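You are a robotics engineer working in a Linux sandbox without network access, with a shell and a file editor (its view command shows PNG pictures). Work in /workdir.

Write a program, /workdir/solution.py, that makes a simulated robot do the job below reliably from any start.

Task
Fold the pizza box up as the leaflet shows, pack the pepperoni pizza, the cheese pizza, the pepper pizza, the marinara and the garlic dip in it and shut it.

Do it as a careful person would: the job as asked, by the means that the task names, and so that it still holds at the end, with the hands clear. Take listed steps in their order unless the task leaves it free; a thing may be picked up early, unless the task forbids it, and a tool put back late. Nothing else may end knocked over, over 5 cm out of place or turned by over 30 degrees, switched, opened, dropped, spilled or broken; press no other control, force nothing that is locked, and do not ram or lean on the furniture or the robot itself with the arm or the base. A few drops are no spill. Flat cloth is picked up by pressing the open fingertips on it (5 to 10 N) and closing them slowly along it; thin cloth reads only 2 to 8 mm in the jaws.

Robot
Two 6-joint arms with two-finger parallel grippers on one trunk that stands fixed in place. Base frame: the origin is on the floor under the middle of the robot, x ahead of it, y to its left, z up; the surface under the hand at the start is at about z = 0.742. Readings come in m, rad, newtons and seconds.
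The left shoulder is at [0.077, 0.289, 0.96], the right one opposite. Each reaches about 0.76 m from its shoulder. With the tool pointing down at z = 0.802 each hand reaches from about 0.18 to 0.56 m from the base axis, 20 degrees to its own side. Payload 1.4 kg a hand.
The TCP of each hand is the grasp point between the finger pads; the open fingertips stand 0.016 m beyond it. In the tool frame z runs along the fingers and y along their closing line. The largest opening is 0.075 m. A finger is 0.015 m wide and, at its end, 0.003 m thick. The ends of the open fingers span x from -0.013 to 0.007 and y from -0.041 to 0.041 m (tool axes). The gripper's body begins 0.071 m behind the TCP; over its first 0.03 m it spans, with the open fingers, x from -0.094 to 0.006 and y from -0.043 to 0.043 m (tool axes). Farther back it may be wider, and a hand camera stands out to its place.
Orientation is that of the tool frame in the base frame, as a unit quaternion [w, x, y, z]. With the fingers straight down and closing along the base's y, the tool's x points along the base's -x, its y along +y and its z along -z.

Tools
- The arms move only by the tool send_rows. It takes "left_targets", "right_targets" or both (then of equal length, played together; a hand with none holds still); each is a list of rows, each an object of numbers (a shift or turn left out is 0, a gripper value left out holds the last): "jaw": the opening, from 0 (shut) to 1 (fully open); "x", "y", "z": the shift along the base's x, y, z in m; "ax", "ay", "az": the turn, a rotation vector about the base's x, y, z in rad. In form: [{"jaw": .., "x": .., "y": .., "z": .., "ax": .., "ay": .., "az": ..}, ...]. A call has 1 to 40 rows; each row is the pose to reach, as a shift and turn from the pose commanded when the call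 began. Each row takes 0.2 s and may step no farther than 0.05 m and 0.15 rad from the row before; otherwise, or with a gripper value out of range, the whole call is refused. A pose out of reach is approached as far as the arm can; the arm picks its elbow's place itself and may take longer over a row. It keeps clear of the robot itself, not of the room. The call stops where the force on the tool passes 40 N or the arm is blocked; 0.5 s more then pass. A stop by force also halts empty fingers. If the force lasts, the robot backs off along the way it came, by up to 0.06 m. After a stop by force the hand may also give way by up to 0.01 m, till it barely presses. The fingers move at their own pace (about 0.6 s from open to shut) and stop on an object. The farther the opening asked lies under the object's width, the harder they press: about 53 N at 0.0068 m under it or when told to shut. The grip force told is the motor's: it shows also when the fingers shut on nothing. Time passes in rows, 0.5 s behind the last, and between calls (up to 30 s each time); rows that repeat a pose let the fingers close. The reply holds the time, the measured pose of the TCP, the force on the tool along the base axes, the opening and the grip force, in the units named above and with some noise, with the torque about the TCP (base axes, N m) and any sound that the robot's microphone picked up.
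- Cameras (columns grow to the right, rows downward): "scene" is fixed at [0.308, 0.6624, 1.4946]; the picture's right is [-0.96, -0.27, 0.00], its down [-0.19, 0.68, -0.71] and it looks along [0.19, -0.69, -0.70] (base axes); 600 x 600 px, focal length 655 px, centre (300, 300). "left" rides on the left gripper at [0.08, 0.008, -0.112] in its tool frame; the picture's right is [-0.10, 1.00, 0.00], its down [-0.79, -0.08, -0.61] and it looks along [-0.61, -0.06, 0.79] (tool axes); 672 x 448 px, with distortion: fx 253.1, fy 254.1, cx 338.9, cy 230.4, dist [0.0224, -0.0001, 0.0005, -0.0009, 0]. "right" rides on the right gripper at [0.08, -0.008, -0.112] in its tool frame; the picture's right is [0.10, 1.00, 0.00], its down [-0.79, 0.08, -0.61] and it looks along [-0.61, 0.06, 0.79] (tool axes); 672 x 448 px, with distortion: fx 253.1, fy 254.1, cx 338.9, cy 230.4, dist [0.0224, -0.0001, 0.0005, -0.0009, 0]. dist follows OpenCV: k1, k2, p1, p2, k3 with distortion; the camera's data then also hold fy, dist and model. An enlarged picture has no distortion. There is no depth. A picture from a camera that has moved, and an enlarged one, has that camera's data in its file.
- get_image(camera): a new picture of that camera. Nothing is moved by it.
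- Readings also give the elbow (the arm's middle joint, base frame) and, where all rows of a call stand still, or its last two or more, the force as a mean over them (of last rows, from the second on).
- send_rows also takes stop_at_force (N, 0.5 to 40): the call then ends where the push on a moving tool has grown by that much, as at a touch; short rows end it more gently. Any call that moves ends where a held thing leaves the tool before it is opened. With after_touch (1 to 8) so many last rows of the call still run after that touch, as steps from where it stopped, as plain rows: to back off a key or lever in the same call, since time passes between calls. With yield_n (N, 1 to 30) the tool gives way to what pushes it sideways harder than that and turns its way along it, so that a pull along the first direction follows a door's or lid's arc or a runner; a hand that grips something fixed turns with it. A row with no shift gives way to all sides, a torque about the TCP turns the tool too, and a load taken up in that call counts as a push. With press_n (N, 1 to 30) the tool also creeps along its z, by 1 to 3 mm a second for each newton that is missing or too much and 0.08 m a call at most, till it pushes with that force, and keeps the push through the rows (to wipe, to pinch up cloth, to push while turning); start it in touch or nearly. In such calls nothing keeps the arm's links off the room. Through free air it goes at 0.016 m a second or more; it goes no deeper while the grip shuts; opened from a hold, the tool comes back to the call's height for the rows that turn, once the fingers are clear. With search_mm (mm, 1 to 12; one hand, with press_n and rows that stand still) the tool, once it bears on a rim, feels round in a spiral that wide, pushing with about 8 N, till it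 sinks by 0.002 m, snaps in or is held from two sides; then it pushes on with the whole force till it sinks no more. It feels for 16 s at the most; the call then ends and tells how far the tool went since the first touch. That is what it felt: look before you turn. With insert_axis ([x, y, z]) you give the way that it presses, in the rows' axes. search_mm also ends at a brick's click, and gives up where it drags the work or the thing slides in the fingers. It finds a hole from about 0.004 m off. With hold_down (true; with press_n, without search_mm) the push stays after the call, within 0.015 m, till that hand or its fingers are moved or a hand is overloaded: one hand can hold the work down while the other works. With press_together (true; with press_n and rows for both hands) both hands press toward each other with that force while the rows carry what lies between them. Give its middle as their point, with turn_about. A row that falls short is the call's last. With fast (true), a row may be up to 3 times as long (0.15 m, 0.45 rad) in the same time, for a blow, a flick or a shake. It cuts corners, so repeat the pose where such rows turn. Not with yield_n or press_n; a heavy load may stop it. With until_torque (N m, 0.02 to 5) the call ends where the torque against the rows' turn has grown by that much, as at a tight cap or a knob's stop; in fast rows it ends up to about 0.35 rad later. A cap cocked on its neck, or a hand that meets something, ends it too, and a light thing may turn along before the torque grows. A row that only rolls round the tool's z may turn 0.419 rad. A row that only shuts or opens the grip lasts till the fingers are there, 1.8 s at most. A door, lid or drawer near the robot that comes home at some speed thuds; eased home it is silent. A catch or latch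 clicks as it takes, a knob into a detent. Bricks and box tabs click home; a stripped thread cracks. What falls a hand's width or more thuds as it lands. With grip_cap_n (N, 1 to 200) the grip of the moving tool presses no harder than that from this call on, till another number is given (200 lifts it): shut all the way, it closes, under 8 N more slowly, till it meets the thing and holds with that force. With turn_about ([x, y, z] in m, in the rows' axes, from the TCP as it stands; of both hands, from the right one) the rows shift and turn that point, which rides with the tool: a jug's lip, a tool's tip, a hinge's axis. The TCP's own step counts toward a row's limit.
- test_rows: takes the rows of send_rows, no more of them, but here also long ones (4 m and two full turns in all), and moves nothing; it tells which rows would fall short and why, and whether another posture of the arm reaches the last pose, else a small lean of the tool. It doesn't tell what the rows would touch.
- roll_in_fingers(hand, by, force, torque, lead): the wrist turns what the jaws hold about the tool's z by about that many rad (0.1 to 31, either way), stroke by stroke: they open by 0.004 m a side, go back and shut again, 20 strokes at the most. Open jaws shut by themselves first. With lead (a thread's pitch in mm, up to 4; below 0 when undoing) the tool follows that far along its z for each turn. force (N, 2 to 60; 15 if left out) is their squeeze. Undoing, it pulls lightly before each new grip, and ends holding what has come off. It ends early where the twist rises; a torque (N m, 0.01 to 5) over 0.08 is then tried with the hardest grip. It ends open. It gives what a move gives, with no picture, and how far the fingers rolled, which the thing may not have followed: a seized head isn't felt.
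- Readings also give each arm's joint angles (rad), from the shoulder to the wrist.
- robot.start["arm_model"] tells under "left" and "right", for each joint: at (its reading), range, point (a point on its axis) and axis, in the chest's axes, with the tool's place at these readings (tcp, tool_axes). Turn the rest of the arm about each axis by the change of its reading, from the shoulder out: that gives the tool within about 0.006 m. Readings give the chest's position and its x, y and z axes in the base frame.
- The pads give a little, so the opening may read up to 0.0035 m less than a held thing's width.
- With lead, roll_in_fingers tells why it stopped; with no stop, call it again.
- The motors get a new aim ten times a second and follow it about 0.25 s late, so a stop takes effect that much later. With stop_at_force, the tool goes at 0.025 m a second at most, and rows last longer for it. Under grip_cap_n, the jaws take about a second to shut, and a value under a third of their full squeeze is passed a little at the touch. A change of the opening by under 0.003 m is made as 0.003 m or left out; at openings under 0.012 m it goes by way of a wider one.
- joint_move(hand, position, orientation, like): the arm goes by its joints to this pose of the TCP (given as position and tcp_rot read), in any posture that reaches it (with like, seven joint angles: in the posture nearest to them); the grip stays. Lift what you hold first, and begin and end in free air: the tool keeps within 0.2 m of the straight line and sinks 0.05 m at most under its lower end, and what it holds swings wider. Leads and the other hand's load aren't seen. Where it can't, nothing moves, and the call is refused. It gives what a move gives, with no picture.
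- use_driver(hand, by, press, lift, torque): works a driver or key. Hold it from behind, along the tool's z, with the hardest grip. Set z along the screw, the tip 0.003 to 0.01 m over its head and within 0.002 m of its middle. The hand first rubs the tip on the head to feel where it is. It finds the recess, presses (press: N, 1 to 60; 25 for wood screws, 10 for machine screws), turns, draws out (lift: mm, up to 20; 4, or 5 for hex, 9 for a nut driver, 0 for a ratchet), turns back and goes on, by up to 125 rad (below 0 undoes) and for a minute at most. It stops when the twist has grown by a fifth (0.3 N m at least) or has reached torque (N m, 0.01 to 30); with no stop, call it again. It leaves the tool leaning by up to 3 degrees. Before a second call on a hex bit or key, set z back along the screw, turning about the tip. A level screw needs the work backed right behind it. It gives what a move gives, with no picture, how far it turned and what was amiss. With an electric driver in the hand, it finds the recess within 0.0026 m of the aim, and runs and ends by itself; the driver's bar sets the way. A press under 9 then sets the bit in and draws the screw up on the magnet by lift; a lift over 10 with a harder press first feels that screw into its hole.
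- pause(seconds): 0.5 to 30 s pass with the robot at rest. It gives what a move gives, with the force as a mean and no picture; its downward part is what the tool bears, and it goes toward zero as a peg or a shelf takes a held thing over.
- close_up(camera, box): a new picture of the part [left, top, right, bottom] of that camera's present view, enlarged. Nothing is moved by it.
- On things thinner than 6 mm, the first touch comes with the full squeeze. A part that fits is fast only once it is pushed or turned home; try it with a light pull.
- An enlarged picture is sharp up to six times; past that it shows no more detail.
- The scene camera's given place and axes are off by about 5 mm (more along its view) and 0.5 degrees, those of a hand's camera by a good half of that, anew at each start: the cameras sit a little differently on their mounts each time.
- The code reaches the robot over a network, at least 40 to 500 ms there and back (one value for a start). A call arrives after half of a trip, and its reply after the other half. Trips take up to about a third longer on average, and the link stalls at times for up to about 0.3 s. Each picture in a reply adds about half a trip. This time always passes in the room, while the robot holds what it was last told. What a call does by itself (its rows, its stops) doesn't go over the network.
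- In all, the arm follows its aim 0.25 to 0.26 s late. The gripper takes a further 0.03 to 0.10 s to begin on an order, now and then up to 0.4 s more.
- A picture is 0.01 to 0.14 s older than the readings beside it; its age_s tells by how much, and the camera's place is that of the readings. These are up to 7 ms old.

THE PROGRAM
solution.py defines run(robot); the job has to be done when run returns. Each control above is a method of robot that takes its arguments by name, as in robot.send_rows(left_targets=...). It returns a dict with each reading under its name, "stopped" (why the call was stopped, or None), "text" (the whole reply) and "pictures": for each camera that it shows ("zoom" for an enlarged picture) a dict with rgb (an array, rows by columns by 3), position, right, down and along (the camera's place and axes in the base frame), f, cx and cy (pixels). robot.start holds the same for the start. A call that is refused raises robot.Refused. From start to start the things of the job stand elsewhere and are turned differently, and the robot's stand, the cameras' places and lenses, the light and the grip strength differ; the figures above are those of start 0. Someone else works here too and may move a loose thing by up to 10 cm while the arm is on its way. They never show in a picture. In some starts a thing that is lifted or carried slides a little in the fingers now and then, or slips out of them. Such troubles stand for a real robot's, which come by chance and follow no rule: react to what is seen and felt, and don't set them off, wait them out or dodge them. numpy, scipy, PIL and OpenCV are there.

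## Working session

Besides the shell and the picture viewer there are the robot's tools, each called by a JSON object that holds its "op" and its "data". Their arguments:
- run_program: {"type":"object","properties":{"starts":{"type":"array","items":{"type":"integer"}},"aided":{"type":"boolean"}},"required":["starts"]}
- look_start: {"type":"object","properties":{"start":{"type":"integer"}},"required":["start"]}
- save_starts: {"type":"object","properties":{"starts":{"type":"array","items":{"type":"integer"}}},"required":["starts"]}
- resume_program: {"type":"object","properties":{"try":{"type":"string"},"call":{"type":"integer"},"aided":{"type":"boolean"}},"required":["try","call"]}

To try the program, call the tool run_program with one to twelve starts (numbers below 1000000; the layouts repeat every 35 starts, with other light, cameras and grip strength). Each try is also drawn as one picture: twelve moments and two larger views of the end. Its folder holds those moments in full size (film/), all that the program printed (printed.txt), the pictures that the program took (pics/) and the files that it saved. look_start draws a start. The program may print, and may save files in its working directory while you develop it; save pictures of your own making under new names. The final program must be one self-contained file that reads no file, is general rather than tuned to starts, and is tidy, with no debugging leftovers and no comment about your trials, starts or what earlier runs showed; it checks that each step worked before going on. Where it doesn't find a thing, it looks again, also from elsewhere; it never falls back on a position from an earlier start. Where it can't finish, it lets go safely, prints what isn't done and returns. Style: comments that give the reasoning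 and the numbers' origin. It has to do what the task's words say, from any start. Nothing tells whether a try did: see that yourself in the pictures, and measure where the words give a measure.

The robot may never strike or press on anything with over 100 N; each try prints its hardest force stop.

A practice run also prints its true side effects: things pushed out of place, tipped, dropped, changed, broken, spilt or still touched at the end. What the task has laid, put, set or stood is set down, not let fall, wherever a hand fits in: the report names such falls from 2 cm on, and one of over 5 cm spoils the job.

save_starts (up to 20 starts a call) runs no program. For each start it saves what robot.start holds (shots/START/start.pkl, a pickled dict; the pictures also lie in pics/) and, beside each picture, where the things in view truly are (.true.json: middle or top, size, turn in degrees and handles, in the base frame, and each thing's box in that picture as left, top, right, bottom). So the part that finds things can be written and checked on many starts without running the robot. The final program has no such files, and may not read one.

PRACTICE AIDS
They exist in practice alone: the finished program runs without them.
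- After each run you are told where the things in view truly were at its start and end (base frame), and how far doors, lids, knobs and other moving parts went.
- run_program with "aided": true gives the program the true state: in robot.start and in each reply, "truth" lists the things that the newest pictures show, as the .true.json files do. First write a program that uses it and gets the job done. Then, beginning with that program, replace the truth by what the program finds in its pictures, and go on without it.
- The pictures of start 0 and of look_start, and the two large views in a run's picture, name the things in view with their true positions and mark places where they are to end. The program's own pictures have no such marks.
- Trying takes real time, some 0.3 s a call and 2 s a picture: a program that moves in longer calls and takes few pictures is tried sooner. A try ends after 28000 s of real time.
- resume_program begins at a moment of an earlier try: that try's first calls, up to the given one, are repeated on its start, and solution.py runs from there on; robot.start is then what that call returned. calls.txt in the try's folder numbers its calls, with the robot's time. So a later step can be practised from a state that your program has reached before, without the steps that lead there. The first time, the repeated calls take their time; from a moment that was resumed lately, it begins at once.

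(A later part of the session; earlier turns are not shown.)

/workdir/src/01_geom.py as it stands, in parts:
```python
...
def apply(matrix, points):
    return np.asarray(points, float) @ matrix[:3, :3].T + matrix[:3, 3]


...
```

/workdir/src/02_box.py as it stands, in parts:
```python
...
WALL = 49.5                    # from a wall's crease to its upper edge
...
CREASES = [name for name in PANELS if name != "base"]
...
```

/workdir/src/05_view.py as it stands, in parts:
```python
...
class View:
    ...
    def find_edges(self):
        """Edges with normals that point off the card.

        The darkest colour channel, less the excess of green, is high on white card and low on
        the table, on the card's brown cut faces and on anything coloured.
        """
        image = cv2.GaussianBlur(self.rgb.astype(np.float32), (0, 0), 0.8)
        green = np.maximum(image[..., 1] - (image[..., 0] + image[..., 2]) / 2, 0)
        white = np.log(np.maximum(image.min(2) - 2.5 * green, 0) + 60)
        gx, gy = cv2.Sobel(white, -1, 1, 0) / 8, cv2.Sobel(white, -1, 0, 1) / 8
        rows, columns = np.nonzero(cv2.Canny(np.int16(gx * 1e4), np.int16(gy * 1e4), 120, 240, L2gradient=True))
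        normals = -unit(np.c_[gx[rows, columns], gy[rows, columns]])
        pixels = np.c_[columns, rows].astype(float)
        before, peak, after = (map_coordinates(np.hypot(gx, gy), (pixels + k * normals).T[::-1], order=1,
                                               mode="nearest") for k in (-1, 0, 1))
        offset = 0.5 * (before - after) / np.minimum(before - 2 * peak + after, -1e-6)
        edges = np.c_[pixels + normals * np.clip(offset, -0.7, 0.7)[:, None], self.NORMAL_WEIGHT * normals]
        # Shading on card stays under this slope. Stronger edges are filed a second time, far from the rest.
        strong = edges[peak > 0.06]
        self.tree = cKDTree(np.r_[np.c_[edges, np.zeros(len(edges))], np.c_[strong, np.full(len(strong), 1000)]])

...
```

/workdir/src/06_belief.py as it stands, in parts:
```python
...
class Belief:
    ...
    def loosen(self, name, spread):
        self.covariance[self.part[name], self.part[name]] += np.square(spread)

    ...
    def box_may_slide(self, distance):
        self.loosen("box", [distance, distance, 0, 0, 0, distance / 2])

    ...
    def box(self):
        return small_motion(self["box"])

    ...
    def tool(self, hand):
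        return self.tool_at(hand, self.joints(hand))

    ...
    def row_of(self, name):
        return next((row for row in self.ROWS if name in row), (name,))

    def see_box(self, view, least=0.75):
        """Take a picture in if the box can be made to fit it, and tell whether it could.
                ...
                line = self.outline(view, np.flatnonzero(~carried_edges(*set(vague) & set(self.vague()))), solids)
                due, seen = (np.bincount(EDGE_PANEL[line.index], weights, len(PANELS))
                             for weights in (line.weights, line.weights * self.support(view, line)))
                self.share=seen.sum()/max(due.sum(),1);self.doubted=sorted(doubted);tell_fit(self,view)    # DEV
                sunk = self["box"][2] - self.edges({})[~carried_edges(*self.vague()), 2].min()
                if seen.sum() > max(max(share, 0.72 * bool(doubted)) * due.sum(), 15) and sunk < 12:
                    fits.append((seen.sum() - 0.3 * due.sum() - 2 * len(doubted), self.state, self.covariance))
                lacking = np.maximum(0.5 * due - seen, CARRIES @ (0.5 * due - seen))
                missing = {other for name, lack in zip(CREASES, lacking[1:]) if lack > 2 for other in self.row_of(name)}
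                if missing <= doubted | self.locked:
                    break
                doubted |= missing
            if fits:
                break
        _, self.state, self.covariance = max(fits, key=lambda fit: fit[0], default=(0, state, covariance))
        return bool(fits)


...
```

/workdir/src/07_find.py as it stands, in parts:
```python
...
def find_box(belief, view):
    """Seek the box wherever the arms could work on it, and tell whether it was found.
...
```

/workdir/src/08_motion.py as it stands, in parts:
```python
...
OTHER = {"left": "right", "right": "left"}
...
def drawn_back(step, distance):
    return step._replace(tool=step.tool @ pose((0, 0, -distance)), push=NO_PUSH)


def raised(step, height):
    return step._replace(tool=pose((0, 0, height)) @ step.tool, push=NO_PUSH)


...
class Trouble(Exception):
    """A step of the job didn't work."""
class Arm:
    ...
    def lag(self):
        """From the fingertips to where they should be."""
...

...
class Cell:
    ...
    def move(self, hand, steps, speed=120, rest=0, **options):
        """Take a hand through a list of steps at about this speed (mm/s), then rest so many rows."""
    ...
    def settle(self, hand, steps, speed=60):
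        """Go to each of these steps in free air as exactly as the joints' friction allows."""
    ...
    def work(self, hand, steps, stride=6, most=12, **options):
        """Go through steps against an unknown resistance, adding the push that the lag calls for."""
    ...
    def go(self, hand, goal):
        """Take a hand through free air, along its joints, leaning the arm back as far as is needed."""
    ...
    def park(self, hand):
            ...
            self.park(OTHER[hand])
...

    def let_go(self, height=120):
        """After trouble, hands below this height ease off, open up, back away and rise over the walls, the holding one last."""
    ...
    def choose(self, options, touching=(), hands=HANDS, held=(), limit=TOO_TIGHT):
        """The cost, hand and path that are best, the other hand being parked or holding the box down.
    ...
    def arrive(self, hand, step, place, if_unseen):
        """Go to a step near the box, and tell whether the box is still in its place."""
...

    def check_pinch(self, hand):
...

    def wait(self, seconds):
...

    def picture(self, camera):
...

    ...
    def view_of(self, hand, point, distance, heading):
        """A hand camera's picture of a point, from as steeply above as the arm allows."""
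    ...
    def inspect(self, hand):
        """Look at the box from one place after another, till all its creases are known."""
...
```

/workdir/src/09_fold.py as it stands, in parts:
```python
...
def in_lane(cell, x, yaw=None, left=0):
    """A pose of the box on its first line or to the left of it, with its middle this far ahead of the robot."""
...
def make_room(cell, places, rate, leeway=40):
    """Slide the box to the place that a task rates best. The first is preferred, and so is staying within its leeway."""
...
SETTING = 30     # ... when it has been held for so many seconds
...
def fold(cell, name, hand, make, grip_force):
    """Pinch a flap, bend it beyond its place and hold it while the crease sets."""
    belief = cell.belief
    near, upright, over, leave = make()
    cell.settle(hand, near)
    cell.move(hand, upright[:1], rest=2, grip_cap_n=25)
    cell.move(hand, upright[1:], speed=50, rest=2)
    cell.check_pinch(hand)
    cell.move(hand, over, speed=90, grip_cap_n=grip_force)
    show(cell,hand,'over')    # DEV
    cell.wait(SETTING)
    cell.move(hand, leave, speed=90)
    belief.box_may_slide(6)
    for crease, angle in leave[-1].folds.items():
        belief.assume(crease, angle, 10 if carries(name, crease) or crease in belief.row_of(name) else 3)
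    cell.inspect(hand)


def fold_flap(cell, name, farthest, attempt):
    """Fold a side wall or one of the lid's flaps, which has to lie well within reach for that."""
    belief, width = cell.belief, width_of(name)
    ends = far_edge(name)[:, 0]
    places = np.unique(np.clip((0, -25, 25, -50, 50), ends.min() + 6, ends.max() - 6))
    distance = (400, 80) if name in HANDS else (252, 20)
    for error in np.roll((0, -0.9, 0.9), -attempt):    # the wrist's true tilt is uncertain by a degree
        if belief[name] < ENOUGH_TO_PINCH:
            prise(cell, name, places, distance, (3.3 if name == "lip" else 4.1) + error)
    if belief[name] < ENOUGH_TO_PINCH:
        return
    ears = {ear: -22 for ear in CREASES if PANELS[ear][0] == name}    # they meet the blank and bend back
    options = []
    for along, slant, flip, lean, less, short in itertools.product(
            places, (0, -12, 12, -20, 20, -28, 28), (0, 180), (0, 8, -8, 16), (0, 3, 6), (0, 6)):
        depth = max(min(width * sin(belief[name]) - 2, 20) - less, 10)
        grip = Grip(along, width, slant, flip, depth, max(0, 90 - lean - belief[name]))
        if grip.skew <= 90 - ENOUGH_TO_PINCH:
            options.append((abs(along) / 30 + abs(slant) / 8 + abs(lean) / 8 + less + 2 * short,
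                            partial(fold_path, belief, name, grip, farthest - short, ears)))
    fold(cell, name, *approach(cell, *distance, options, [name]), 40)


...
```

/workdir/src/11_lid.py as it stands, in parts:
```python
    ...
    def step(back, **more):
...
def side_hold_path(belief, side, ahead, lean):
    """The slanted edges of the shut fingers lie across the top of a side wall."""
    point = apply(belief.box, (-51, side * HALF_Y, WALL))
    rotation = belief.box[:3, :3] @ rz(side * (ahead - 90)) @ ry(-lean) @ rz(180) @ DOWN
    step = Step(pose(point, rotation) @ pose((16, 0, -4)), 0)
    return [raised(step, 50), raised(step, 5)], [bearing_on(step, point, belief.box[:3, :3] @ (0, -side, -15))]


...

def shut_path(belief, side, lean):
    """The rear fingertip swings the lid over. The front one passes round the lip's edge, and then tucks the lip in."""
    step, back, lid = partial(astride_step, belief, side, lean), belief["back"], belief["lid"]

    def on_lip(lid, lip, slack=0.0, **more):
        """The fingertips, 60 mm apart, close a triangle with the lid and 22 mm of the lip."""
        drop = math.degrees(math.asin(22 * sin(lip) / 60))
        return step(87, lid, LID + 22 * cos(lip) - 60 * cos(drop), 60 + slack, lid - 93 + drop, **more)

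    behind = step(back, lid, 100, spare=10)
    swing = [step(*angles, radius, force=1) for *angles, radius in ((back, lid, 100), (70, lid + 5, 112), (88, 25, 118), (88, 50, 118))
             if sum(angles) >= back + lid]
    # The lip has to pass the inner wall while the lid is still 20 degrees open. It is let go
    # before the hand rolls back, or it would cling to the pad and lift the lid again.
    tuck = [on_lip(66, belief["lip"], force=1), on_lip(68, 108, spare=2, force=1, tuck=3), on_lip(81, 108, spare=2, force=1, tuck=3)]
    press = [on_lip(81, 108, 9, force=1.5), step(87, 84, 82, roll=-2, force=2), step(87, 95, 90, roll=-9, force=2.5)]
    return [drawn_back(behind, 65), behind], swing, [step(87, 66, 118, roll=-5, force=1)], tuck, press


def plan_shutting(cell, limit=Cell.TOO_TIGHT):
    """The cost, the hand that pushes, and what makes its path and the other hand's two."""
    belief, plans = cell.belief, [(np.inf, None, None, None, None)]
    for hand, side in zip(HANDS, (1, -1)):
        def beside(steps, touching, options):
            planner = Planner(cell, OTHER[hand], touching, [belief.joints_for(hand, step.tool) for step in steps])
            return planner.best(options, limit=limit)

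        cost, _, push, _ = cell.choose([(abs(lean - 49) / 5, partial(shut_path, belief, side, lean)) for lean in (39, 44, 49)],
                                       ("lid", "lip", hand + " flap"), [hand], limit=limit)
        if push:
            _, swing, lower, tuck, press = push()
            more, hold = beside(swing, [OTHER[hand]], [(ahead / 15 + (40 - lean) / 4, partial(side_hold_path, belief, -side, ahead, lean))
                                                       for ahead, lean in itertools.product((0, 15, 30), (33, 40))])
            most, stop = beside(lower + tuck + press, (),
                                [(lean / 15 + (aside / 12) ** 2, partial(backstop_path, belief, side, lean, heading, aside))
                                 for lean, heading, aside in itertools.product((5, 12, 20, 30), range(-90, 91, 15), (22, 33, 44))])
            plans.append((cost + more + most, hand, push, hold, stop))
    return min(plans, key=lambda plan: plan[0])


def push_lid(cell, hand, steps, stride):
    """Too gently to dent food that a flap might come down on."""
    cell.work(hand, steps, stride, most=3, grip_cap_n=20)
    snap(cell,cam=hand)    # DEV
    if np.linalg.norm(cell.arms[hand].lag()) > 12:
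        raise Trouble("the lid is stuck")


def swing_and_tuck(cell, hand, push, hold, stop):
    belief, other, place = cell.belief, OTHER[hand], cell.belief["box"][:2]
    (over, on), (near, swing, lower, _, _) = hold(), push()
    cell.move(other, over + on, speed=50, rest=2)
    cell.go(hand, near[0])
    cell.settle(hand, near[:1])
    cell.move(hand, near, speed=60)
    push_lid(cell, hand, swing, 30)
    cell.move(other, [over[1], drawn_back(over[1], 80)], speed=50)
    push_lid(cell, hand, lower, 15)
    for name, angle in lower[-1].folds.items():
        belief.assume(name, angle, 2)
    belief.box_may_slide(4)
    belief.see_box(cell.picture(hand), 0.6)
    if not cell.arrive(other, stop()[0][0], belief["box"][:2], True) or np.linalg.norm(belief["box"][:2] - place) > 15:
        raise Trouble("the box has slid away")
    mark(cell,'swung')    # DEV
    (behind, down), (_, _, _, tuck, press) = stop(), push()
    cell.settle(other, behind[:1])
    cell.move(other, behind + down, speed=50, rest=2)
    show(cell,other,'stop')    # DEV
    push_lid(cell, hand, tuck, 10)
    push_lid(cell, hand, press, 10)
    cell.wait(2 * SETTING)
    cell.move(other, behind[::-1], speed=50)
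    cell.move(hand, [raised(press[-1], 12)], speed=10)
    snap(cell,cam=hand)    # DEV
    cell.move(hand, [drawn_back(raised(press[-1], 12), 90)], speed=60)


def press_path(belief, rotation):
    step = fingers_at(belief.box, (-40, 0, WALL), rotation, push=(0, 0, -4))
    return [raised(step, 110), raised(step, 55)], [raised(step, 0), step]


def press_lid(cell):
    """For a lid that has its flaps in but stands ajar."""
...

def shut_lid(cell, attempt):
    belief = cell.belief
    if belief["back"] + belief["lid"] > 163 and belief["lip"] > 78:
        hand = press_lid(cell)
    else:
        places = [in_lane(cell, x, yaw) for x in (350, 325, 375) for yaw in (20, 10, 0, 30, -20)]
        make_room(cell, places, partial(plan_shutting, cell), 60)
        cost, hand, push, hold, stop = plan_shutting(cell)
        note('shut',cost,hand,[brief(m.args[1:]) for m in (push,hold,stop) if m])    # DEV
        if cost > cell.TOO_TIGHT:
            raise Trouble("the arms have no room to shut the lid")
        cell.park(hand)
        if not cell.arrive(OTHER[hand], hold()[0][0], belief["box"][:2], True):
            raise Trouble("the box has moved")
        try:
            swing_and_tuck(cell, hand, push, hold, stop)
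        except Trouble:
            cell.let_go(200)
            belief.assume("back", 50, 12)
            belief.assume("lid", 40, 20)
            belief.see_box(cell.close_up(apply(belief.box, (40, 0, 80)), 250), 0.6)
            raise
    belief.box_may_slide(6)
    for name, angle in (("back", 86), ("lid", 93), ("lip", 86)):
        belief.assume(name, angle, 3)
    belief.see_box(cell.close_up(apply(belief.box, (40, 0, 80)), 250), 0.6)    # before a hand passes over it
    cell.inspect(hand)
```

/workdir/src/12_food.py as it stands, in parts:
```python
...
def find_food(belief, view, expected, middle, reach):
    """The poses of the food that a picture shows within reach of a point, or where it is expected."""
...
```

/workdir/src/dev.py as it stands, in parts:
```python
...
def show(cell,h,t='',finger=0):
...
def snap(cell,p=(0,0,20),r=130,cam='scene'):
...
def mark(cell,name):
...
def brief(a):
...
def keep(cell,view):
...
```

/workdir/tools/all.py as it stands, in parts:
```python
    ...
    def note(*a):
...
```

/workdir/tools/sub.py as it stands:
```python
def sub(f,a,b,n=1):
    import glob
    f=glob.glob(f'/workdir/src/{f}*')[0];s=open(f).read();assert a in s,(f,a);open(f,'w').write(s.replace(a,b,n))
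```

View /workdir/v/m.jpg

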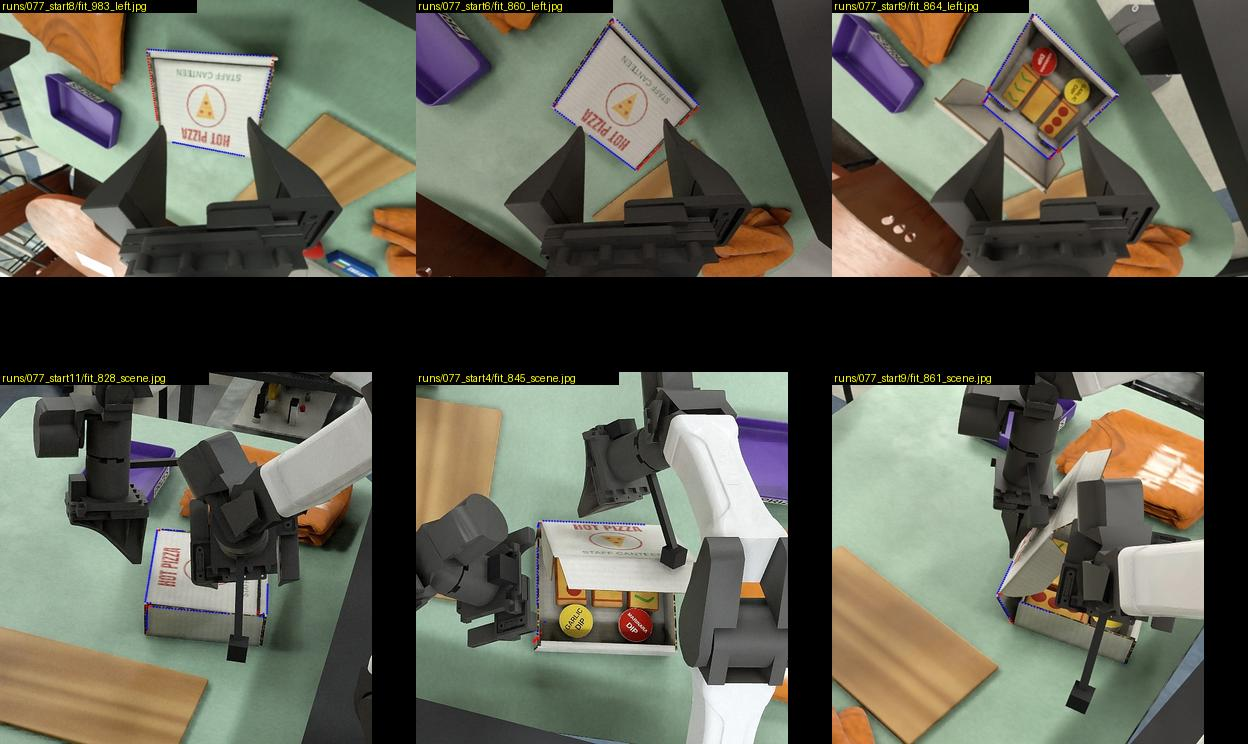

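```bash
cd /workdir && python3 - <<'E'
exec(open('tools/sub.py').read())
sub('05','''        The darkest colour channel, less the excess of green, is high''','''        The darkest colour channel, less a multiple of the excess of green, is high''')
sub('06','''                missing = {other for name, lack in zip(CREASES, lacking[1:]) if lack > 2 for other in self.row_of(name)}
''','''                missing = {other for name, lack in zip(CREASES, lacking[1:]) if lack > 2 for other in self.row_of(name)}
                missing -= {"back", "lid"} if self["lid"] > 81 else set()
''')
sub('09','''    cell.move(hand, upright[1:], speed=50, rest=2)
    cell.check_pinch(hand)''','''    cell.move(hand, upright[1:], speed=50, rest=2)
    belief.loosen(name, 15)    # it is sought anew if the pinch has missed
    cell.check_pinch(hand)''')
sub('09','(0, 8, -8, 16), (0, 3, 6), (0, 6)):','(0, 8, -8, 16), (0, 3, 6), (0, 3, 6)):')
sub('11','''    """The slanted edges of the shut fingers lie across the top of a side wall."""''','''    """The slanted edges of the shut fingers lie across the top of a side wall, and draw it outward to let the lid's flap in."""''')
sub('11','(0, -side, -15)','(0, 1.2 * side, -15)')
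sub('11','''    step, back, lid = partial(astride_step, belief, side, lean), belief["back"], belief["lid"]
''','''    step = partial(astride_step, belief, side, lean)
''')
sub('11','def shut_path(belief, side, lean):','def shut_path(belief, side, lean, back, lid, lip):')
sub('11','on_lip(66, belief["lip"], force=1)','on_lip(66, lip, force=1)')
sub('11','''    behind = step(back, lid, 100, spare=10)
''','''    behind, at_rest = step(back, lid, 100, spare=10), step(max(back, 47), max(lid, 20), 105, spare=12)
''')
sub('11','''    return [drawn_back(behind, 65), behind], swing, [step(87, 66, 118, roll=-5, force=1)], tuck, press
''','''    # A lid that sticks is let back to where it rests. Drawn off any sooner, the jaws would drag the box along.
    retreat = [step(88, 38, 118), step(70, max(lid, 28), 112), at_rest, drawn_back(at_rest, 65)]
    return [drawn_back(behind, 65), behind], swing, [step(87, 66, 118, roll=-5, force=1)], tuck, press, retreat
''')
sub('11','''    belief, plans = cell.belief, [(np.inf, None, None, None, None)]
''','''    belief, plans = cell.belief, [(np.inf, None, None, None, None)]
    angles = belief["back"], belief["lid"], np.clip(belief["lip"], 50, 67)
''')
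sub('11','''cell.choose([(abs(lean - 49) / 5, partial(shut_path, belief, side, lean)) for lean in (39, 44, 49)],
                                       ("lid", "lip", hand + " flap"), [hand], limit=limit)''','''cell.choose(options, ("lid", "lip", hand + " flap"), [hand], limit=limit)''')
sub('11','''        cost, _, push, _ = cell.choose(''','''        options = [(abs(lean - 49) / 5, partial(shut_path, belief, side, lean, *angles)) for lean in (39, 44, 49)]
        cost, _, push, _ = cell.choose(''')
sub('11','_, swing, lower, tuck, press = push()','_, swing, lower, tuck, press, _ = push()')
s=open('src/11_lid.py').read()
a=s.index('def push_lid(');b=s.index('def press_path(');c=s.index('def shut_lid(')
s=s[:a]+'''def push_lid(cell, hand, steps, stride):
    """Too gently to dent food that a flap might come down on. Card that rubs on card is given time."""
    cell.work(hand, steps, stride, most=3, grip_cap_n=20)
    for _ in range(3):
        snap(cell,cam=hand)    # DEV
        if np.linalg.norm(cell.arms[hand].lag()) < 12:
            return
        cell.wait(SETTING)
        show(cell,hand,'waited')    # DEV
    raise Trouble("the lid is stuck")


def swing_over(cell, hand, push, hold, stop):
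    """Swing the lid till its side flaps are in, and bring the holding hand round behind the box."""
    belief, other, place = cell.belief, OTHER[hand], cell.belief["box"][:2]
    (over, on), (near, swing, lower, _, _, retreat) = hold(), push()
    cell.move(other, over + on, speed=50, rest=2)
    cell.go(hand, near[0])
    cell.settle(hand, near[:1])
    cell.move(hand, near, speed=60)
    try:
        push_lid(cell, hand, swing, 30)
        cell.move(other, [over[1], drawn_back(over[1], 80)], speed=50)
        push_lid(cell, hand, lower, 15)
        for name, angle in lower[-1].folds.items():
            belief.assume(name, angle, 2)
        belief.box_may_slide(4)
        belief.see_box(cell.picture(hand), 0.6)
        cell.arrive(other, stop()[0][0], place, True)
        if np.linalg.norm(belief["box"][:2] - place) > 18:
            cell.park(other)
            raise Trouble("the box has slid away")
    except Trouble:
        cell.move(hand, retreat, speed=40)
        raise


def tuck_in(cell, hand, push, stop):
    mark(cell,'swung')    # DEV
    other = OTHER[hand]
    (behind, down), (_, _, _, tuck, press, _) = stop(), push()
    cell.settle(other, behind[:1])
    cell.move(other, behind + down, speed=50, rest=2)
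    show(cell,other,'stop')    # DEV
    try:
        push_lid(cell, hand, tuck, 10)
        push_lid(cell, hand, press, 10)
        for _ in range(4):    # the flaps slide home slowly
            cell.wait(SETTING)
            show(cell,hand,'pressed')    # DEV
            if cell.arms[hand].lag()[2] > -4:
                break
        cell.wait(SETTING)
    finally:
        cell.move(other, behind[::-1], speed=50)
        above = raised(press[-1]._replace(tool=cell.belief.tool(hand)), 12)
        cell.move(hand, [above], speed=10)
        snap(cell,cam=hand)    # DEV
        cell.move(hand, [drawn_back(above, 90)], speed=60)


'''+s[b:c]+'''def see_lid(cell, hand):
    """From above, the open tray has the outline of a shut box. It is told by the food that shows."""
    belief = cell.belief

    def assume(angles, spread):
        for name, angle in zip(("back", "lid", "lip"), angles):
            belief.assume(name, angle, spread)

    sprung_open, shut = (52, 38, 62), (87, 92, 86)
    assume(sprung_open, 15)
    belief.box_may_slide(6)
    cell.lost = True
    cell.park(OTHER[hand])
    view = cell.view_of(hand, apply(belief.box, (-30, 0, WALL)), 290, 0)
    keep(cell,view)    # DEV
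    if len(find_food(belief, view, cell.food, belief["box"], 130)) < 2:    # one might be the print on the lid
        assume(shut, 3)
        if belief.see_box(view, 0.6) or find_box(belief, view):
            cell.lost = False
            return
        assume(sprung_open, 15)
    cell.inspect(hand)


def shut_lid(cell, attempt):
    belief = cell.belief
    if belief["back"] + belief["lid"] > 163 and belief["lip"] > 78:
        see_lid(cell, press_lid(cell))
        return
    places = [in_lane(cell, x, yaw) for x in (350, 325, 375) for yaw in (20, 10, 0, 30, -20)]
    make_room(cell, places, partial(plan_shutting, cell), 60)
    cost, hand, push, hold, stop = plan_shutting(cell)
    note('shut',cost,hand,[brief(m.args[1:]) for m in (push,hold,stop) if m])    # DEV
    if cost > cell.TOO_TIGHT:
        raise Trouble("the arms have no room to shut the lid")
    cell.park(hand)
    if not cell.arrive(OTHER[hand], hold()[0][0], belief["box"][:2], True):
        raise Trouble("the box has moved")
    try:
        swing_over(cell, hand, push, hold, stop)
        tuck_in(cell, hand, push, stop)
    except Trouble:
        cell.let_go()
        raise
    finally:
        see_lid(cell, hand)
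'''
open('src/11_lid.py','w').write(s)
E
cat tools/all.py | head -40; cat tools/sh.py
```

```text
import os;os.environ['OPENBLAS_NUM_THREADS']='1'
# all.py first last layouts... : the jobs offline, with ideal results
import sys,time
exec(open('/workdir/tools/off.py').read());VERB=False
_mv=Cell.move
def _move(s,h,steps,*a,**k):
    _mv(s,h,steps,*a,**k)
    if steps[-1].push[2]<-22 and steps[-1].gap==0: s.clicks+=2
    if steps[-1].squeeze and 'inner' in steps[-1].folds: s.belief.reading[h+'_finger_gap']=.009
Cell.move=_move
_rf=Cell.reach_for
def _rf2(s,*a,**k):
    global VERB
    c,h,m,hold=s.choose(*a,**k)
    if c>float(os.environ.get('C',999)): print('  ',h,m and brief(m.args[1:4]),s.belief['box'][[0,1,5]].round(),end='');VERB=True;s.choose(*a,**k);VERB=False
    return _rf(s,*a,**k)
if 'C' in os.environ: Cell.reach_for=_rf2
for n in map(int,sys.argv[1:]):
    out=[];t=time.time()
    def note(*a):
        if a[0]=='chose': out.append(f"{a[3].split('_')[0]}:{a[1][0]}{float(a[2]):.0f}"+(a[4][a[4].rindex('('):].split()[0]+')' if 'slide' in a[3] else ''))
        elif a[0][:3]=='JOB': out.append('='+a[0].split()[-1]+' |')
        else: out.append(' '.join(brief(x) for x in a))
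    c=fake(n);c.belief.covariance*=.01;p=c.belief['box'][[0,1,5]].round()
    try:
        with_food(c,n)
        for j in jobs(c):
            insist(c,j)
    except Trouble as e: out.append(f'FAIL {e}')
    'C' in os.environ or print(n,p,' '.join(out),f'{time.time()-t:.0f}s',flush=True)
import os;os.environ['OPENBLAS_NUM_THREADS']='1'
import sys,time
exec(open('/workdir/tools/off.py').read());VERB=False
A=dict(left=90,right=90,left_front_ear=88,right_front_ear=88,left_back_ear=89,right_back_ear=89,front=88,top=86,inner=96,left_flap=91,right_flap=91,lip=67,back=42,lid=0)
def shutcell(n,x=360,yaw=0,left=0,**k):
    c=fake(n,**{**A,**k});c.belief.covariance*=.01;with_food(c,n);c.belief.put_box(in_lane(c,x,yaw,left))
    for k,w in WAYS_IN.items(): c.put_food(k,c.belief.box@pose((*w[-1][:2],1.5)))
    return c
if __name__=='__main__':
  for n in map(int,sys.argv[1:]):
    out=[]
    for x in (330,360,390):
        for yaw in(-35,-20,0,20):
            c=shutcell(n,x,yaw);r=plan_shutting(c);out.append(f'{r[0]:.0f}{(r[1] or " ")[0]}')
        out.append('|')
    print(n,c.lane[:2,3].round(),*out,flush=True)
```

```bash
cd /workdir && grep -n "find_food\|note_food\|see_box\|def keep\|def snap" tools/off.py | cut -c1-160; echo 'def keep(*a): pass
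def find_food(*a): return {}' >> tools/off.py; python3 - <<'E'
s=open('tools/all.py').read()
s=s.replace("if 'slide' in a[3] else ''))","if 'slide' in a[3] else '>'+a[4].split(')')[1].split()[0] if 'flap' in a[4] and 'fold' in a[3] else ''))")
open('tools/all.py','w').write(s)
E
(python3 tools/all.py 1 > /tmp/a1 &  python3 tools/all.py 12; wait; cat /tmp/a1); grep -h "chose.*fold_path (. *.* flap" runs/077_start*/log.txt | cut -c1-100
```

```text
5:def snap(*a,**k): pass
101:Belief.see_box=lambda s,v,*a:(s.covariance.__imul__(0.01),True)[1]
112:def note_food(*a): return set(FOOD)
12 [350. -38.  -7.] prise:l0 prise:l0 fold:r0 =93 | prise:r12 prise:r10 fold:l5 =93 | slide:r0(400) fold:l23 =47 | fold:l1 =85 | fold:r27 =38 | fold:r2 =85 | fold:r3 =86 | fold:l11 =76 | fold:r10 =93 | tip:r2 fold:l6 double:r1 roll:l3 ridge 3 (-55 20 0) =1 | slide:l0(252) prise:l14 prise:l14 fold:r14>152 =91 | prise:r2 prise:r1 fold:l25>152 =91 | prise:r14 prise:r14 fold:r6 =67 | slide:l0(370) tip:r4 slide:l0(340) raise:l3 =48 | pack:l0 =4 | pack:l0 =4 | pack:l7 =4 | pack:l3 =6 | pack:l2 =7 | shut 18 right ((-1 49 48 0 67) (1 0 40) (-1 30 75 44)) =179 | 70s
1 [ 388. -152.   -3.] prise:r0 prise:r0 fold:r0 =93 | prise:r12 prise:r10 fold:r12 =93 | slide:r0(370) fold:r8 =83 | fold:r19 =56 | fold:r2 =85 | fold:r9 =76 | fold:r14 =93 | slide:r0(340) fold:l8 =91 | slide:r0(400) tip:l2 fold:l9 double:r2 roll:l4 ridge 4 (-70 20 0) =1 | slide:r0(252) prise:r0 prise:r0 fold:r7>155 =93 | prise:r2 prise:r1 fold:r13>152 =91 | prise:r0 prise:r0 fold:r2 =67 | slide:r0(370) tip:r4 slide:r0(315) raise:l3 =48 | pack:r7 =5 | pack:l5 =5 | slide:l1(371) pack:l1 =4 | pack:l7 =6 | pack:l1 =6 | slide:l1(350) shut 15 left ((1 49 48 0 67) (-1 0 33) (1 12 15 33)) =179 | 61s
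chose right 7.2 fold_path (left flap (0 42 0 0 14 52) 155 {}) None
chose right 13.5 fold_path (right flap (0 42 12 180 20 42) 149 {}) None
chose right 7.2 fold_path (left flap (0 42 0 0 14 41) 155 {}) None
chose right 14.6 fold_path (right flap (0 42 12 180 20 43) 149 {}) None
chose right 11.6 fold_path (left flap (-15 42 0 0 14 53) 155 {}) None
chose right 15.5 fold_path (right flap (0 42 28 180 20 41) 149 {}) None
chose right 17.1 fold_path (left flap (-15 42 -28 0 20 45) 149 {}) None
chose left 16.0 fold_path (right flap (15 42 28 180 20 43) 149 {}) None
chose left 15.5 fold_path (right flap (0 42 20 180 20 12) 149 {}) None
chose right 7.2 fold_path (left flap (0 42 0 0 14 53) 155 {}) None
chose right 13.5 fold_path (right flap (0 42 12 180 20 43) 149 {}) None
chose right 7.2 fold_path (left flap (0 42 0 0 14 54) 155 {}) None
chose right 13.5 fold_path (right flap (0 42 12 180 20 41) 149 {}) None
chose right 7.7 fold_path (left flap (-15 42 0 0 14 51) 155 {}) None
chose right 14.5 fold_path (right flap (0 42 20 180 20 40) 149 {}) None
chose right 7.2 fold_path (left flap (0 42 0 0 14 41) 155 {}) None
chose right 13.5 fold_path (right flap (0 42 12 180 20 41) 149 {}) None
chose right 7.2 fold_path (left flap (0 42 0 0 14 55) 155 {}) None
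chose right 13.5 fold_path (right flap (0 42 12 180 20 40) 149 {}) None
chose right 7.7 fold_path (left flap (-15 42 0 0 14 52) 155 {}) None
chose right 16.1 fold_path (right flap (0 42 20 180 20 44) 149 {}) None
chose right 7.2 fold_path (left flap (0 42 0 0 14 41) 155 {}) None
chose right 13.5 fold_path (right flap (0 42 12 180 20 41) 149 {}) None
chose right 8.7 fold_path (left flap (-15 42 0 0 14 51) 155 {}) None
chose right 15.5 fold_path (right flap (0 42 28 180 20 41) 149 {}) None
```

```bash
cd /workdir
W=150 tools/lg 077_start1 9 10 | tail -22; echo ------; W=150 tools/lg 077_start6 7 8 | head -24
```

```text
chose right 0.0 prise_path (lip 27 0 0 0 3) None
 look 531_right q=0.84/0.84rf E dbox=[-1.3 -4.7 -2.1 -0.1] 
 TEXT stopped in row 9 (right hand): the arm was blocked (hand on something outside); the commanded pose is now the measured one
TROUBLE fold the lid's front flap stopped in row 9 (right hand): the arm was blocked (hand on something outside); the commanded pose is now the measur
 look 539_right q=0.77/0.94lip T rf=88 box=(240 -152 735 y-3 t0)
JOB fold the lid's front flap #0 -> 13
chose right 0.0 prise_path (lip 27 0 0 0 2) None
 look 541_right q=0.82/0.82rf T lip=18
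#546 lifted r tip [257.4 -2. 3.9] err [-15.3 -2. -12.2] rot [-1.5 2.6 0.5] F [5.2 0.1 21.3] gap 46.9/6.9 T lip=61 rbe=87 box=(233 -151 735 y-3 t0)
 look 549_right q=0.67/0.67rf/0.67/0.67rf LOST T lip=32 box=(232 -151 735 y-3 t0)
 look 551_right q=0.87 T L=90
chose left 0.2 slide_path (left (35 50 0 0 23 0) (252 -149 733)) None
 look 554_left q=0.90 T top=85
#558 work [0. 0. 0.] l tip [54.7 101.7 25.6] err [-0.2 2.9 -0.8] rot [0.4 -0.1 -0.1] F [-1.5 1.3 0.7] gap 2.1/60.7 T box=(253 -144 735 y-3 t0)
 look 561_left q=0.93 E dbox=[1.7 -3.5 -2. -0.1] 
chose right 0.7 fold_path (lip (0 43 0 0 20 51) 112 {}) None
 look 564_right q=0.84 E lip=37(32) 
#569 over r tip [260.6 1.5 19.4] err [-0.8 1.5 -1.9] rot [0.5 0.8 -0.4] F [1.6 0.5 -0.7] gap 2.3/35.2 T lip=110 box=(251 -141 735 y-3 t0)
 look 573_right q=0.93 T R=90 box=(251 -143 735 y-3 t0)
JOB fold the lid's front flap #1 -> 67
------
chose right 0.2 slide_path (right (-35 50 0 180 23 0) (252 -89 747)) None
 look 429_right q=0.90 T front=89
#433 work [0. 0. 0.] r tip [-133.8 -93. 26.8] err [0.2 -0.7 0.3] rot [-0.3 -0.1 0.1] F [1.7 0.8 1.1] gap 1.9/58.5 T box=(259 -88 748 y-7 t1)
 look 436_right q=0.95 T box=(259 -88 747 y-7 t0)
chose right 0.7 prise_path (left flap 27 -15 0 0 4) None
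 look 438_right q=0.96 E dbox=[1.1 -2. 0. -0.5] 
 look 440_right q=0.96 E dbox=[-7.8 -2.9 0. 0. ] 
chose right 0.8 prise_path (left flap 27 -15 0 0 4) None
 look 442_right q=0.96 E dbox=[1. -1.3 -0.1 -0.5] 
 look 444_right q=0.96 E dbox=[-8.2 -2.4 -0.1 0. ] 
chose right 0.8 prise_path (left flap 27 -15 0 0 4) None
 look 446_right q=0.96 E dbox=[1.3 -1.2 -0.1 -0.6] 
 look 448_right q=0.96 E dbox=[-7.9 -2.3 -0.2 0. ] 
chose right 0.9 prise_path (left flap 27 -15 0 0 4) None
 look 450_right q=0.96 E dbox=[0.7 -1.5 -0.2 -0.6] 
 look 452_right q=0.96 E dbox=[-8. -2.4 -0.2 0. ] 
TROUBLE fold the lid's left flap the box doesn't stay in its place
JOB fold the lid's left flap #0 -> 0
chose right 0.5 prise_path (left flap 27 -15 0 0 3) None
 look 456_right q=0.96 E dbox=[-0. -1.2 -0.3 -0.6] 
 look 458_right q=0.96 E dbox=[-7.8 -2.2 -0.3 0. ] 
chose right 0.5 prise_path (left flap 27 -15 0 0 3) None
 look 460_right q=0.97 E dbox=[-0.5 -1.2 -0.3 -0.6] 
#465 lifted r tip [169.1 85.3 3.4] err [-15.9 -3. -12.6] rot [-1.2 2.3 1.2] F [1.3 6.3 21.9] gap 47.4/8.9 T lf=38 box=(258 -94 747 y-7 t0)
```

```bash
cd /workdir && cat src/10_front.py; W=170 tools/lg 077_start8 6 7 | head -50
```

```text
# ---------------------------------------------------------------------------------------------
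# The front wall, which rolls over the front ears and locks into the base.
# ---------------------------------------------------------------------------------------------

def hook_inner_wall(cell):
    """Turn the inner wall up and the front wall down. Of the two creases between them, the inner one is the weaker and bends."""
    belief = cell.belief
    skew = max(0, 90 - belief["front"] - belief["top"] - belief["inner"])
    options = [(abs(along) / 15 + abs(slant) / 10 + less / 4,
                partial(fold_path, belief, "inner", Grip(along, width_of("inner"), slant, flip, 17 / cos(slant), skew),
                        120 - less, {"front": 4, "top": 10}, (-130, 0, 0)))
               for along, slant, flip, less in itertools.product((0, -15, 15), (0, -15, 15, -28, 28), (0, 180), (0, 10, 20, 30))]
    fold(cell, "inner", *approach(cell, 420, 20, options, ["inner"], held=ANYWHERE), 25)


Poise = namedtuple("Poise", "along lean slant flip")


def push_step(belief, name, poise, folds, width, overlap, gap, force):
    """The outer finger, or both when shut, behind a panel and reaching so far in from its edge."""
    panel = belief.panel(name, folds) @ crease_frame(name, poise.along)
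    rotation = (belief.box @ crease_frame(name))[:3, :3] @ rx(poise.lean)
    _, radial, inward = panel[:3, :3].T
    _, outward, up = rotation.T
    # A panel that overhangs the fingertip bears on the finger with its edge.
    point = apply(panel, (0, width, -CARD / 2)) - overlap * (up if up @ inward > 0 else radial)
    frame = pose(point + outward * (-gap / 2 if gap else 3), rotation)
    step = fingers_at(frame, (0, 0, 0), ry(poise.slant) @ rz(poise.flip), gap, folds=folds)
    sunk = belief["box"][2] - CARD / 2 - apply(step.tool, hand_points(gap))[:, 2].min()
    # Part of the push goes toward the crease, so that a slip takes the finger away from the edge.
    return raised(step, max(sunk, 0))._replace(push=np.r_[force * (inward - 0.5 * radial), 0, 0, 0])


def drawn_out(belief, name, step, distance):
    """The step moved level, away from a crease of the flat blank."""
    return step._replace(tool=pose(distance * (belief.box @ crease_frame(name))[:3, 1]) @ step.tool, push=NO_PUSH)


def double_path(belief, name, poise, farthest, others):
    final = {**others, name: farthest}
    stages = [{crease: belief[crease] + share * (angle - belief[crease]) for crease, angle in final.items()}
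              for share in np.linspace(0, 1, 7)]
    over = [push_step(belief, name, poise, folds, width_of(name), 16, 0, 3) for folds in stages]
    behind = drawn_out(belief, name, over[0], 12)
    press = bearing_on(over[-1], apply(over[-1].tool, TIP), (0, 0, -6))
    return [raised(behind, 35), behind], over, [press], [raised(step, 6) for step in over[:2:-1]] + [raised(over[3], 45)]


def double_over(cell, name, poises, others):
    """Push a standing flap right over onto its neighbour, so that it rests beyond the square."""
    belief = cell.belief
    options = [(abs(poise.along) / 15 + abs(poise.slant) / 10 + abs(poise.lean + 10) / 10,
                partial(double_path, belief, name, poise, 162, others)) for poise in poises]
    hand, make = approach(cell, 420, 30, options, [name, PANELS[name][0], *others], held=ANYWHERE)
    near, over, press, leave = make()
    cell.move(hand, near, speed=60)
    cell.work(hand, over, stride=9)
    cell.move(hand, press, rest=2)
    cell.wait(SETTING)
    show(cell,hand,'doubled')    # DEV
    cell.move(hand, leave, speed=80)
    belief.box_may_slide(4)
    belief.assume(name, 95, 10)
    for crease in others:
        belief.assume(crease, 4, 4)
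    cell.inspect(hand)


def roll_path(belief, poise):
    ridge = width_of("front") + width_of("top")

    def lifting(angle, lean, gap=OPEN - 1):
        return push_step(belief, "front", poise._replace(lean=lean), {"front": angle}, ridge, 14, gap, 4)

    def pressing(angles, lean, force, **more):
        """The finger on the lid's side presses the inner wall down; the other one backs the front wall."""
        folds = dict(zip(("front", "top", "inner"), angles))
        panels = panel_poses({**belief.angles, **folds})
        point = apply(panels["inner"], (-132.5 - 35, poise.along, -CARD / 2))
        corners = apply(panels["top"], [(-125.8, poise.along, -CARD / 2), (-132.5, poise.along, -CARD / 2)])
        across = ry(lean)[:, 0]
        gap = ((point - corners) @ across).max()
        return fingers_at(belief.box, point - across * gap / 2, ry(lean) @ rx(-poise.slant) @ rz(90 + poise.flip), gap,
                          (0, 0, -force), folds=folds, **more)

    rise = [lifting(angle, poise.lean) for angle in spaced(belief["front"], 86)]
    behind = drawn_out(belief, "front", rise[0], 10)
    over = [lifting(87, -26), lifting(87, -26, 42)]
    down = [pressing((85, 10, 106), -8, 4), pressing((87, 10, 120), 0, 4), pressing((89, 20, 126), 0, 4)]
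    shut = pressing((90, 57, 123), 0, 0, squeeze=True)
    return ([drawn_back(behind, 65), behind], rise + over + down,
            [bearing_on(raised(shut, 6), apply(shut.tool, TIP), (0, 0, -12))])


def ridge_path(belief, y, slant, lean):
    step = fingers_at(belief.box, (-70.5, y, WALL + 4), rx(slant) @ ry(lean))
    return ([raised(step, 25), raised(step, 4)],
            [bearing_on(step, apply(step.tool, TIP), belief.box[:3, :3] @ (0.15, 0, -1) * force) for force in (8, 24, 33)])


def lock_front(cell, holder, shut):
    """Press the rolled wall down with the other hand till its tabs click, and tell whether they did."""
    belief, hand, s = cell.belief, OTHER[holder], 1 if holder == "right" else -1
    paths = [(abs(y - 55) / 15 + slant / 10 + lean / 5, partial(ridge_path, belief, s * y, -s * slant, -lean))
             for y, slant, lean in itertools.product((55, 70), (0, 10, 20, 30, 40), (0, 8))]
    cost, make = Planner(cell, hand, ("top", "inner", "front")).best(paths, limit=cell.TOO_TIGHT)
    if make is None:
        raise Trouble("no arm can press the front wall down")
    note('ridge',cost,make.args[1:])    # DEV
    cell.lift_off(hand)
    cell.arrive(hand, make()[0][0], belief["box"][:2], True)
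    near, (touch, firm, hard) = make()
    cell.move(hand, near + [touch], speed=40, rest=2)
    clicks, loose = cell.clicks, raised(shut, 0)._replace(squeeze=False)
    # Squeezing brings the tabs over their slots but also jams them, so the jaws are set to just
    # over three cards' thickness. Should the tabs miss, the jaws work them to and fro.
    for gap, press in ((9.5, firm), (9.5, hard), (4, hard), (10, hard), (4, hard), (16, hard)):
        if cell.clicks < clicks + 2:
            cell.move(holder, [loose._replace(gap=gap)], rest=3)
            cell.move(hand, [press], speed=40, rest=12)
            show(cell,hand,f'press {gap}')    # DEV
    # The tabs hold by friction alone and click before they are quite home.
    cell.move(holder, [loose._replace(gap=12)], rest=3)
    cell.move(hand, [hard], speed=40)
    cell.wait(SETTING)
    show(cell,hand,'home')    # DEV
    cell.move(hand, near[::-1], speed=60)
    return cell.clicks > clicks


def roll_front(cell):
    belief = cell.belief
    options = [(abs(y) / 15 + abs(slant - 38) / 4 + (lean + 24) / 4, partial(roll_path, belief, Poise(y, lean, slant, flip)))
               for y, lean, slant, flip in itertools.product((0, -8, 8), (-24, -16, -8), (30, 38, 45), (0, 180))]
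    hand, make = approach(cell, 420, 30, options, ("inner", "top", "front"), ["left"], held=ON_BASE)
    near, roll, [shut] = make()
    cell.move(hand, near, speed=60)
    cell.work(hand, roll, stride=10, most=18, grip_cap_n=45)
    cell.move(hand, [shut], speed=40, rest=10)
    show(cell,hand,'shut')    # DEV
    if not 5 < belief.gap(hand) < 16:
        raise Trouble("the front wall hasn't rolled over")
    for name, angle in {**shut.folds, "left front ear": 90, "right front ear": 90, "left": 89, "right": 89}.items():
        belief.assume(name, angle, 1)
    locked = lock_front(cell, hand, shut)
    free = raised(shut, 0)._replace(gap=25 if locked else OPEN - 1, squeeze=False)
    cell.move(hand, [free, drawn_back(free, 65)], speed=60)
    for name, angle in zip(("front", "top", "inner"), (89.5, 82, 97) if locked else (52, 31, 89)):
        belief.assume(name, angle, 0.5 if locked else 5)
    if locked:
        belief.locked = {"front", "top", "inner", "left", "right", "left front ear", "right front ear"}
    cell.inspect(hand)


def fold_front(cell, attempt):
    """Take the front wall on from whatever state it is in."""
    belief = cell.belief

    def bend():
        return belief["top"] + belief["inner"]

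    if belief["front"] + bend() < ENOUGH_TO_PINCH:
        tip_box(cell, "front", 70, 400, 0)
    if bend() < 45 or bend() < 82 and belief["front"] > 22:
        hook_inner_wall(cell)
    if 45 <= bend() < 82:
        poises = [Poise(*values) for values in itertools.product((0, -15, 15), (0, -10, -20), (0, -15, 15, -30, 30), (0, 180))]
        double_over(cell, "inner", poises, {"front": 3, "top": 6})
    if bend() >= 82:
        roll_front(cell)
chose right 0.5 tip_path (left (0 50 0 0 28 0) front 70) None
#277 tipped r tip [-70.9 92.7 80. ] err [-0.4 0. 0.8] rot [-0.4 0.3 0.4] F [-0.5 0.3 3.5] gap 2.0/50.2 T front=68 L=87 lfe=87 rfe=86 box=(364 -215 822 y-8 t70)
 snap 278 
 look 281_right q=0.98 E dbox=[4.3 -2.5 -0.4 -0.5] T front=32 lfe=81 R=84 rfe=83 box=(413 -222 748 y-8 t0)
chose left 17.8 fold_path (inner (15 47 28 180 19 56) 90 {front:4 top:10} (-130 0 0)) [170. -105. -0.]
 look 286_left q=0.86 E dbox=[1.7 0.5 -0.5 -0.4] 
#295 over l tip [-123.2 4.4 33.6] err [1.8 -1.6 -0.4] rot [-0. -0.8 0.2] F [-2.9 2.9 2.4] gap 2.4/25.9 T front=3 inner=88 top=12 box=(411 -224 748 y-8 t0)
 look 302_left q=0.87 E top=10? inner=54? T box=(412 -224 748 y-8 t0)
 look 304_left q=0.91 E top=10? inner=54? 
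 look 306_left q=0.91 E top=10? inner=54? 
 look 308_left q=0.92 E top=10? inner=54? dbox=[3.9 3.1 -0.5 0.3] 
chose left 3.2 double_path (inner (0 -20 15 180) 162 {front:3 top:6}) [170. -105. 0.]
 look 311_right q=0.98 E top=10? inner=54? 
 look 314_left q=0.90 E front=52(11) top=10?(3) inner=54?(52) T front=11 inner=52 top=3
#319 work [0.5 0.1 -0.2] l tip [-98.6 2.6 71.1] err [1.9 2.6 -1.1] rot [0.4 -0.4 0.5] F [-1. 3.4 -1.4] gap 0.0/27.6 
#322 work [-0.5 0.1 1.1] l tip [-103.2 0.7 60.2] err [-1. 0.7 -4.4] rot [0.1 0.2 -0. ] F [0.9 -2.2 -0.3] gap 0.0/27.6 
#326 work [-0.4 0.5 2.6] l tip [-105.6 -1.3 54.1] err [-2. -1.3 -1.4] rot [-0.2 0.2 0. ] F [0.4 -0.3 0.5] gap 0.0/27.9 
#328 work [-0.6 0.7 2.5] l tip [-106.1 0.1 46.2] err [-1.6 0.1 1. ] rot [-0.1 -0.3 0.4] F [0.2 -2.2 0.3] gap 0.0/27.9 
#332 work [-0. 0. 0.1] l tip [-108.1 2.6 29.2] err [-3. 2.6 -4.6] rot [0.6 0. 0.4] F [-0.7 2.7 0.6] gap 0.0/27.5 
#334 work [-0.2 0.1 0.3] l tip [-105.7 0.3 22.4] err [-0.4 0.3 0.8] rot [-0.1 -0.1 0.4] F [-0.3 -1.9 0.6] gap 0.0/27.8 
#336 work [-0.4 -0. 0.2] l tip [-107.5 0.2 8.9] err [-2.6 0.2 0. ] rot [0.1 0. 0.3] F [0.3 1.2 1.2] gap 0.0/28.1 
#338 doubled l tip [-108.3 3.3 0.7] err [-3.4 3.3 -8.2] rot [0.6 0.5 0.2] F [-0.9 -1.8 7. ] gap 0.0/27.1 T front=0
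 look 344_left q=0.92 E inner=95? 
 look 346_left q=0.92 E inner=95? 
 look 348_left q=0.94 E inner=95? T front=10
 look 350_left q=0.90 E inner=95? 
chose left 7.1 roll_path ((0 -24 38 180)) [28. -18. 0.]
 look 353_right q=0.92 E inner=95? 
#363 work [2.9 -1.1 -1. ] l tip [-86.3 -4.9 24.6] err [6.2 -4.9 7.1] rot [-1. -1.3 0. ] F [-1.9 1.4 1.5] gap 74.0/0.1 T front=22
#366 work [2. 0. -1.1] l tip [-84.9 2.1 21.9] err [4.3 2.1 -0.7] rot [0.4 -0.4 0.4] F [-1.4 -0.5 0.2] gap 74.0/0.9 
#372 work [0.2 0.6 1.7] l tip [-84.1 3.1 30.7] err [-0.6 3.1 -2.7] rot [0.9 0.5 -0. ] F [-2.4 1.2 -1.2] gap 74.0/0.1 T front=29
#377 work [1.4 -0.5 1.3] l tip [-78.2 1.2 40.3] err [-2.7 1.2 -2.6] rot [0.7 0.6 -0.4] F [-1.1 0.2 -1.6] gap 74.0/0.5 T front=39 lfe=82
#380 work [2.3 -0.8 0.7] l tip [-68.6 0.7 47.8] err [-2.9 0.7 -2.6] rot [0.3 0.8 -0.3] F [-3.2 1.7 -1.2] gap 74.0/1.3 T front=52 lfe=84
#383 work [3. -1.2 -0.4] l tip [-58.7 0.9 53.3] err [-2.5 0.9 -1.5] rot [0.1 0.6 -0.2] F [-3.8 2.4 0.1] gap 74.0/1.0 T front=64 lfe=86 R=83 rfe=85
#388 work [4.1 -1.5 -1. ] l tip [-49.9 0.5 54.7] err [-2.7 0.5 -2.2] rot [0.1 0.9 -0.3] F [-4.8 2.2 1.1] gap 74.0/1.6 T front=74 lfe=87 rfe=87
#389 work [4.3 -1.6 -1. ] l tip [-43.8 0.3 57.9] err [3.1 0.3 -0.2] rot [-0.2 0.4 0.4] F [-1.1 -1.6 -0.5] gap 74.0/1.3 T front=85 lfe=89 rfe=89
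#395 work [3.2 -0.7 0. ] l tip [-66.2 0.4 49.2] err [-4.9 0.4 -1.9] rot [0.1 1.5 0.8] F [-3.7 -0.6 2.1] gap 47.2/42.6 T front=68 inner=84 lfe=86 rfe=86 top=-4
#396 work [-0.3 -0.5 -2.4] l tip [-66.7 -0.2 41.7] err [-2.7 -0.2 -0.6] rot [-0.1 0.6 0.3] F [-1. 1.5 1.9] gap 47.0/42.2 T front=71 inner=87 lfe=87 top=6
#397 work [-0.1 -0.5 -2.5] l tip [-66.2 -0.1 38.9] err [-1.2 -0.1 2.9] rot [-0. -0.1 0.3] F [-2.4 2.3 1.9] gap 47.0/42.5 T front=73 inner=92 top=7
#400 work [1.5 -2.7 -6.1] l tip [-72.4 0.2 34.1] err [-6. 0.2 6.3] rot [-0.3 1.7 0.3] F [-3.8 6.2 8.4] gap 46.8/42.3 T front=66 inner=102 lfe=86 rfe=85
#401 shut l tip [-77. -0.3 31.8] err [-3.6 -0.3 7.9] rot [-0.4 1.3 -0.1] F [-0.5 0.9 14.2] gap 46.8/41.9 T front=64 inner=103
TROUBLE roll the front wall over and lock it the front wall hasn't rolled over
 TEXT stopped in row 4 (left hand): the force on the tool passed its limit at 40 N (the readings are from after the stop); the commanded pose is now the measured one
 look 408_right q=0.83/0.97front,inner,top E top=10? inner=64?(59) dbox=[3.7 -0.8 -0.8 0.4] T inner=59 L=85 lbe=87 lfe=82 R=84 rfe=83 box=(424 -225 748 y-6 t0)
 look 410_right q=0.96 E top=10? inner=64?(59) 
JOB roll the front wall over and lock it #0 -> 0
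chose right 0.2 slide_path (left (35 50 0 0 23 0) (420 -213 747)) None
 look 414_right q=0.93 T front=41
#418 work [0. 0. 0.] r tip [32.8 104.1 26.6] err [0.1 0.6 0.2] rot [0.1 0.1 0.3] F [-0.4 -0.8 0.2] gap 2.0/49.9 T L=84 box=(419 -214 748 y-9 t0)
chose left 17.7 fold_path (inner (15 47 28 180 19 0) 90 {front:4 top:10} (-130 0 0)) [170. -105. 0.]
```

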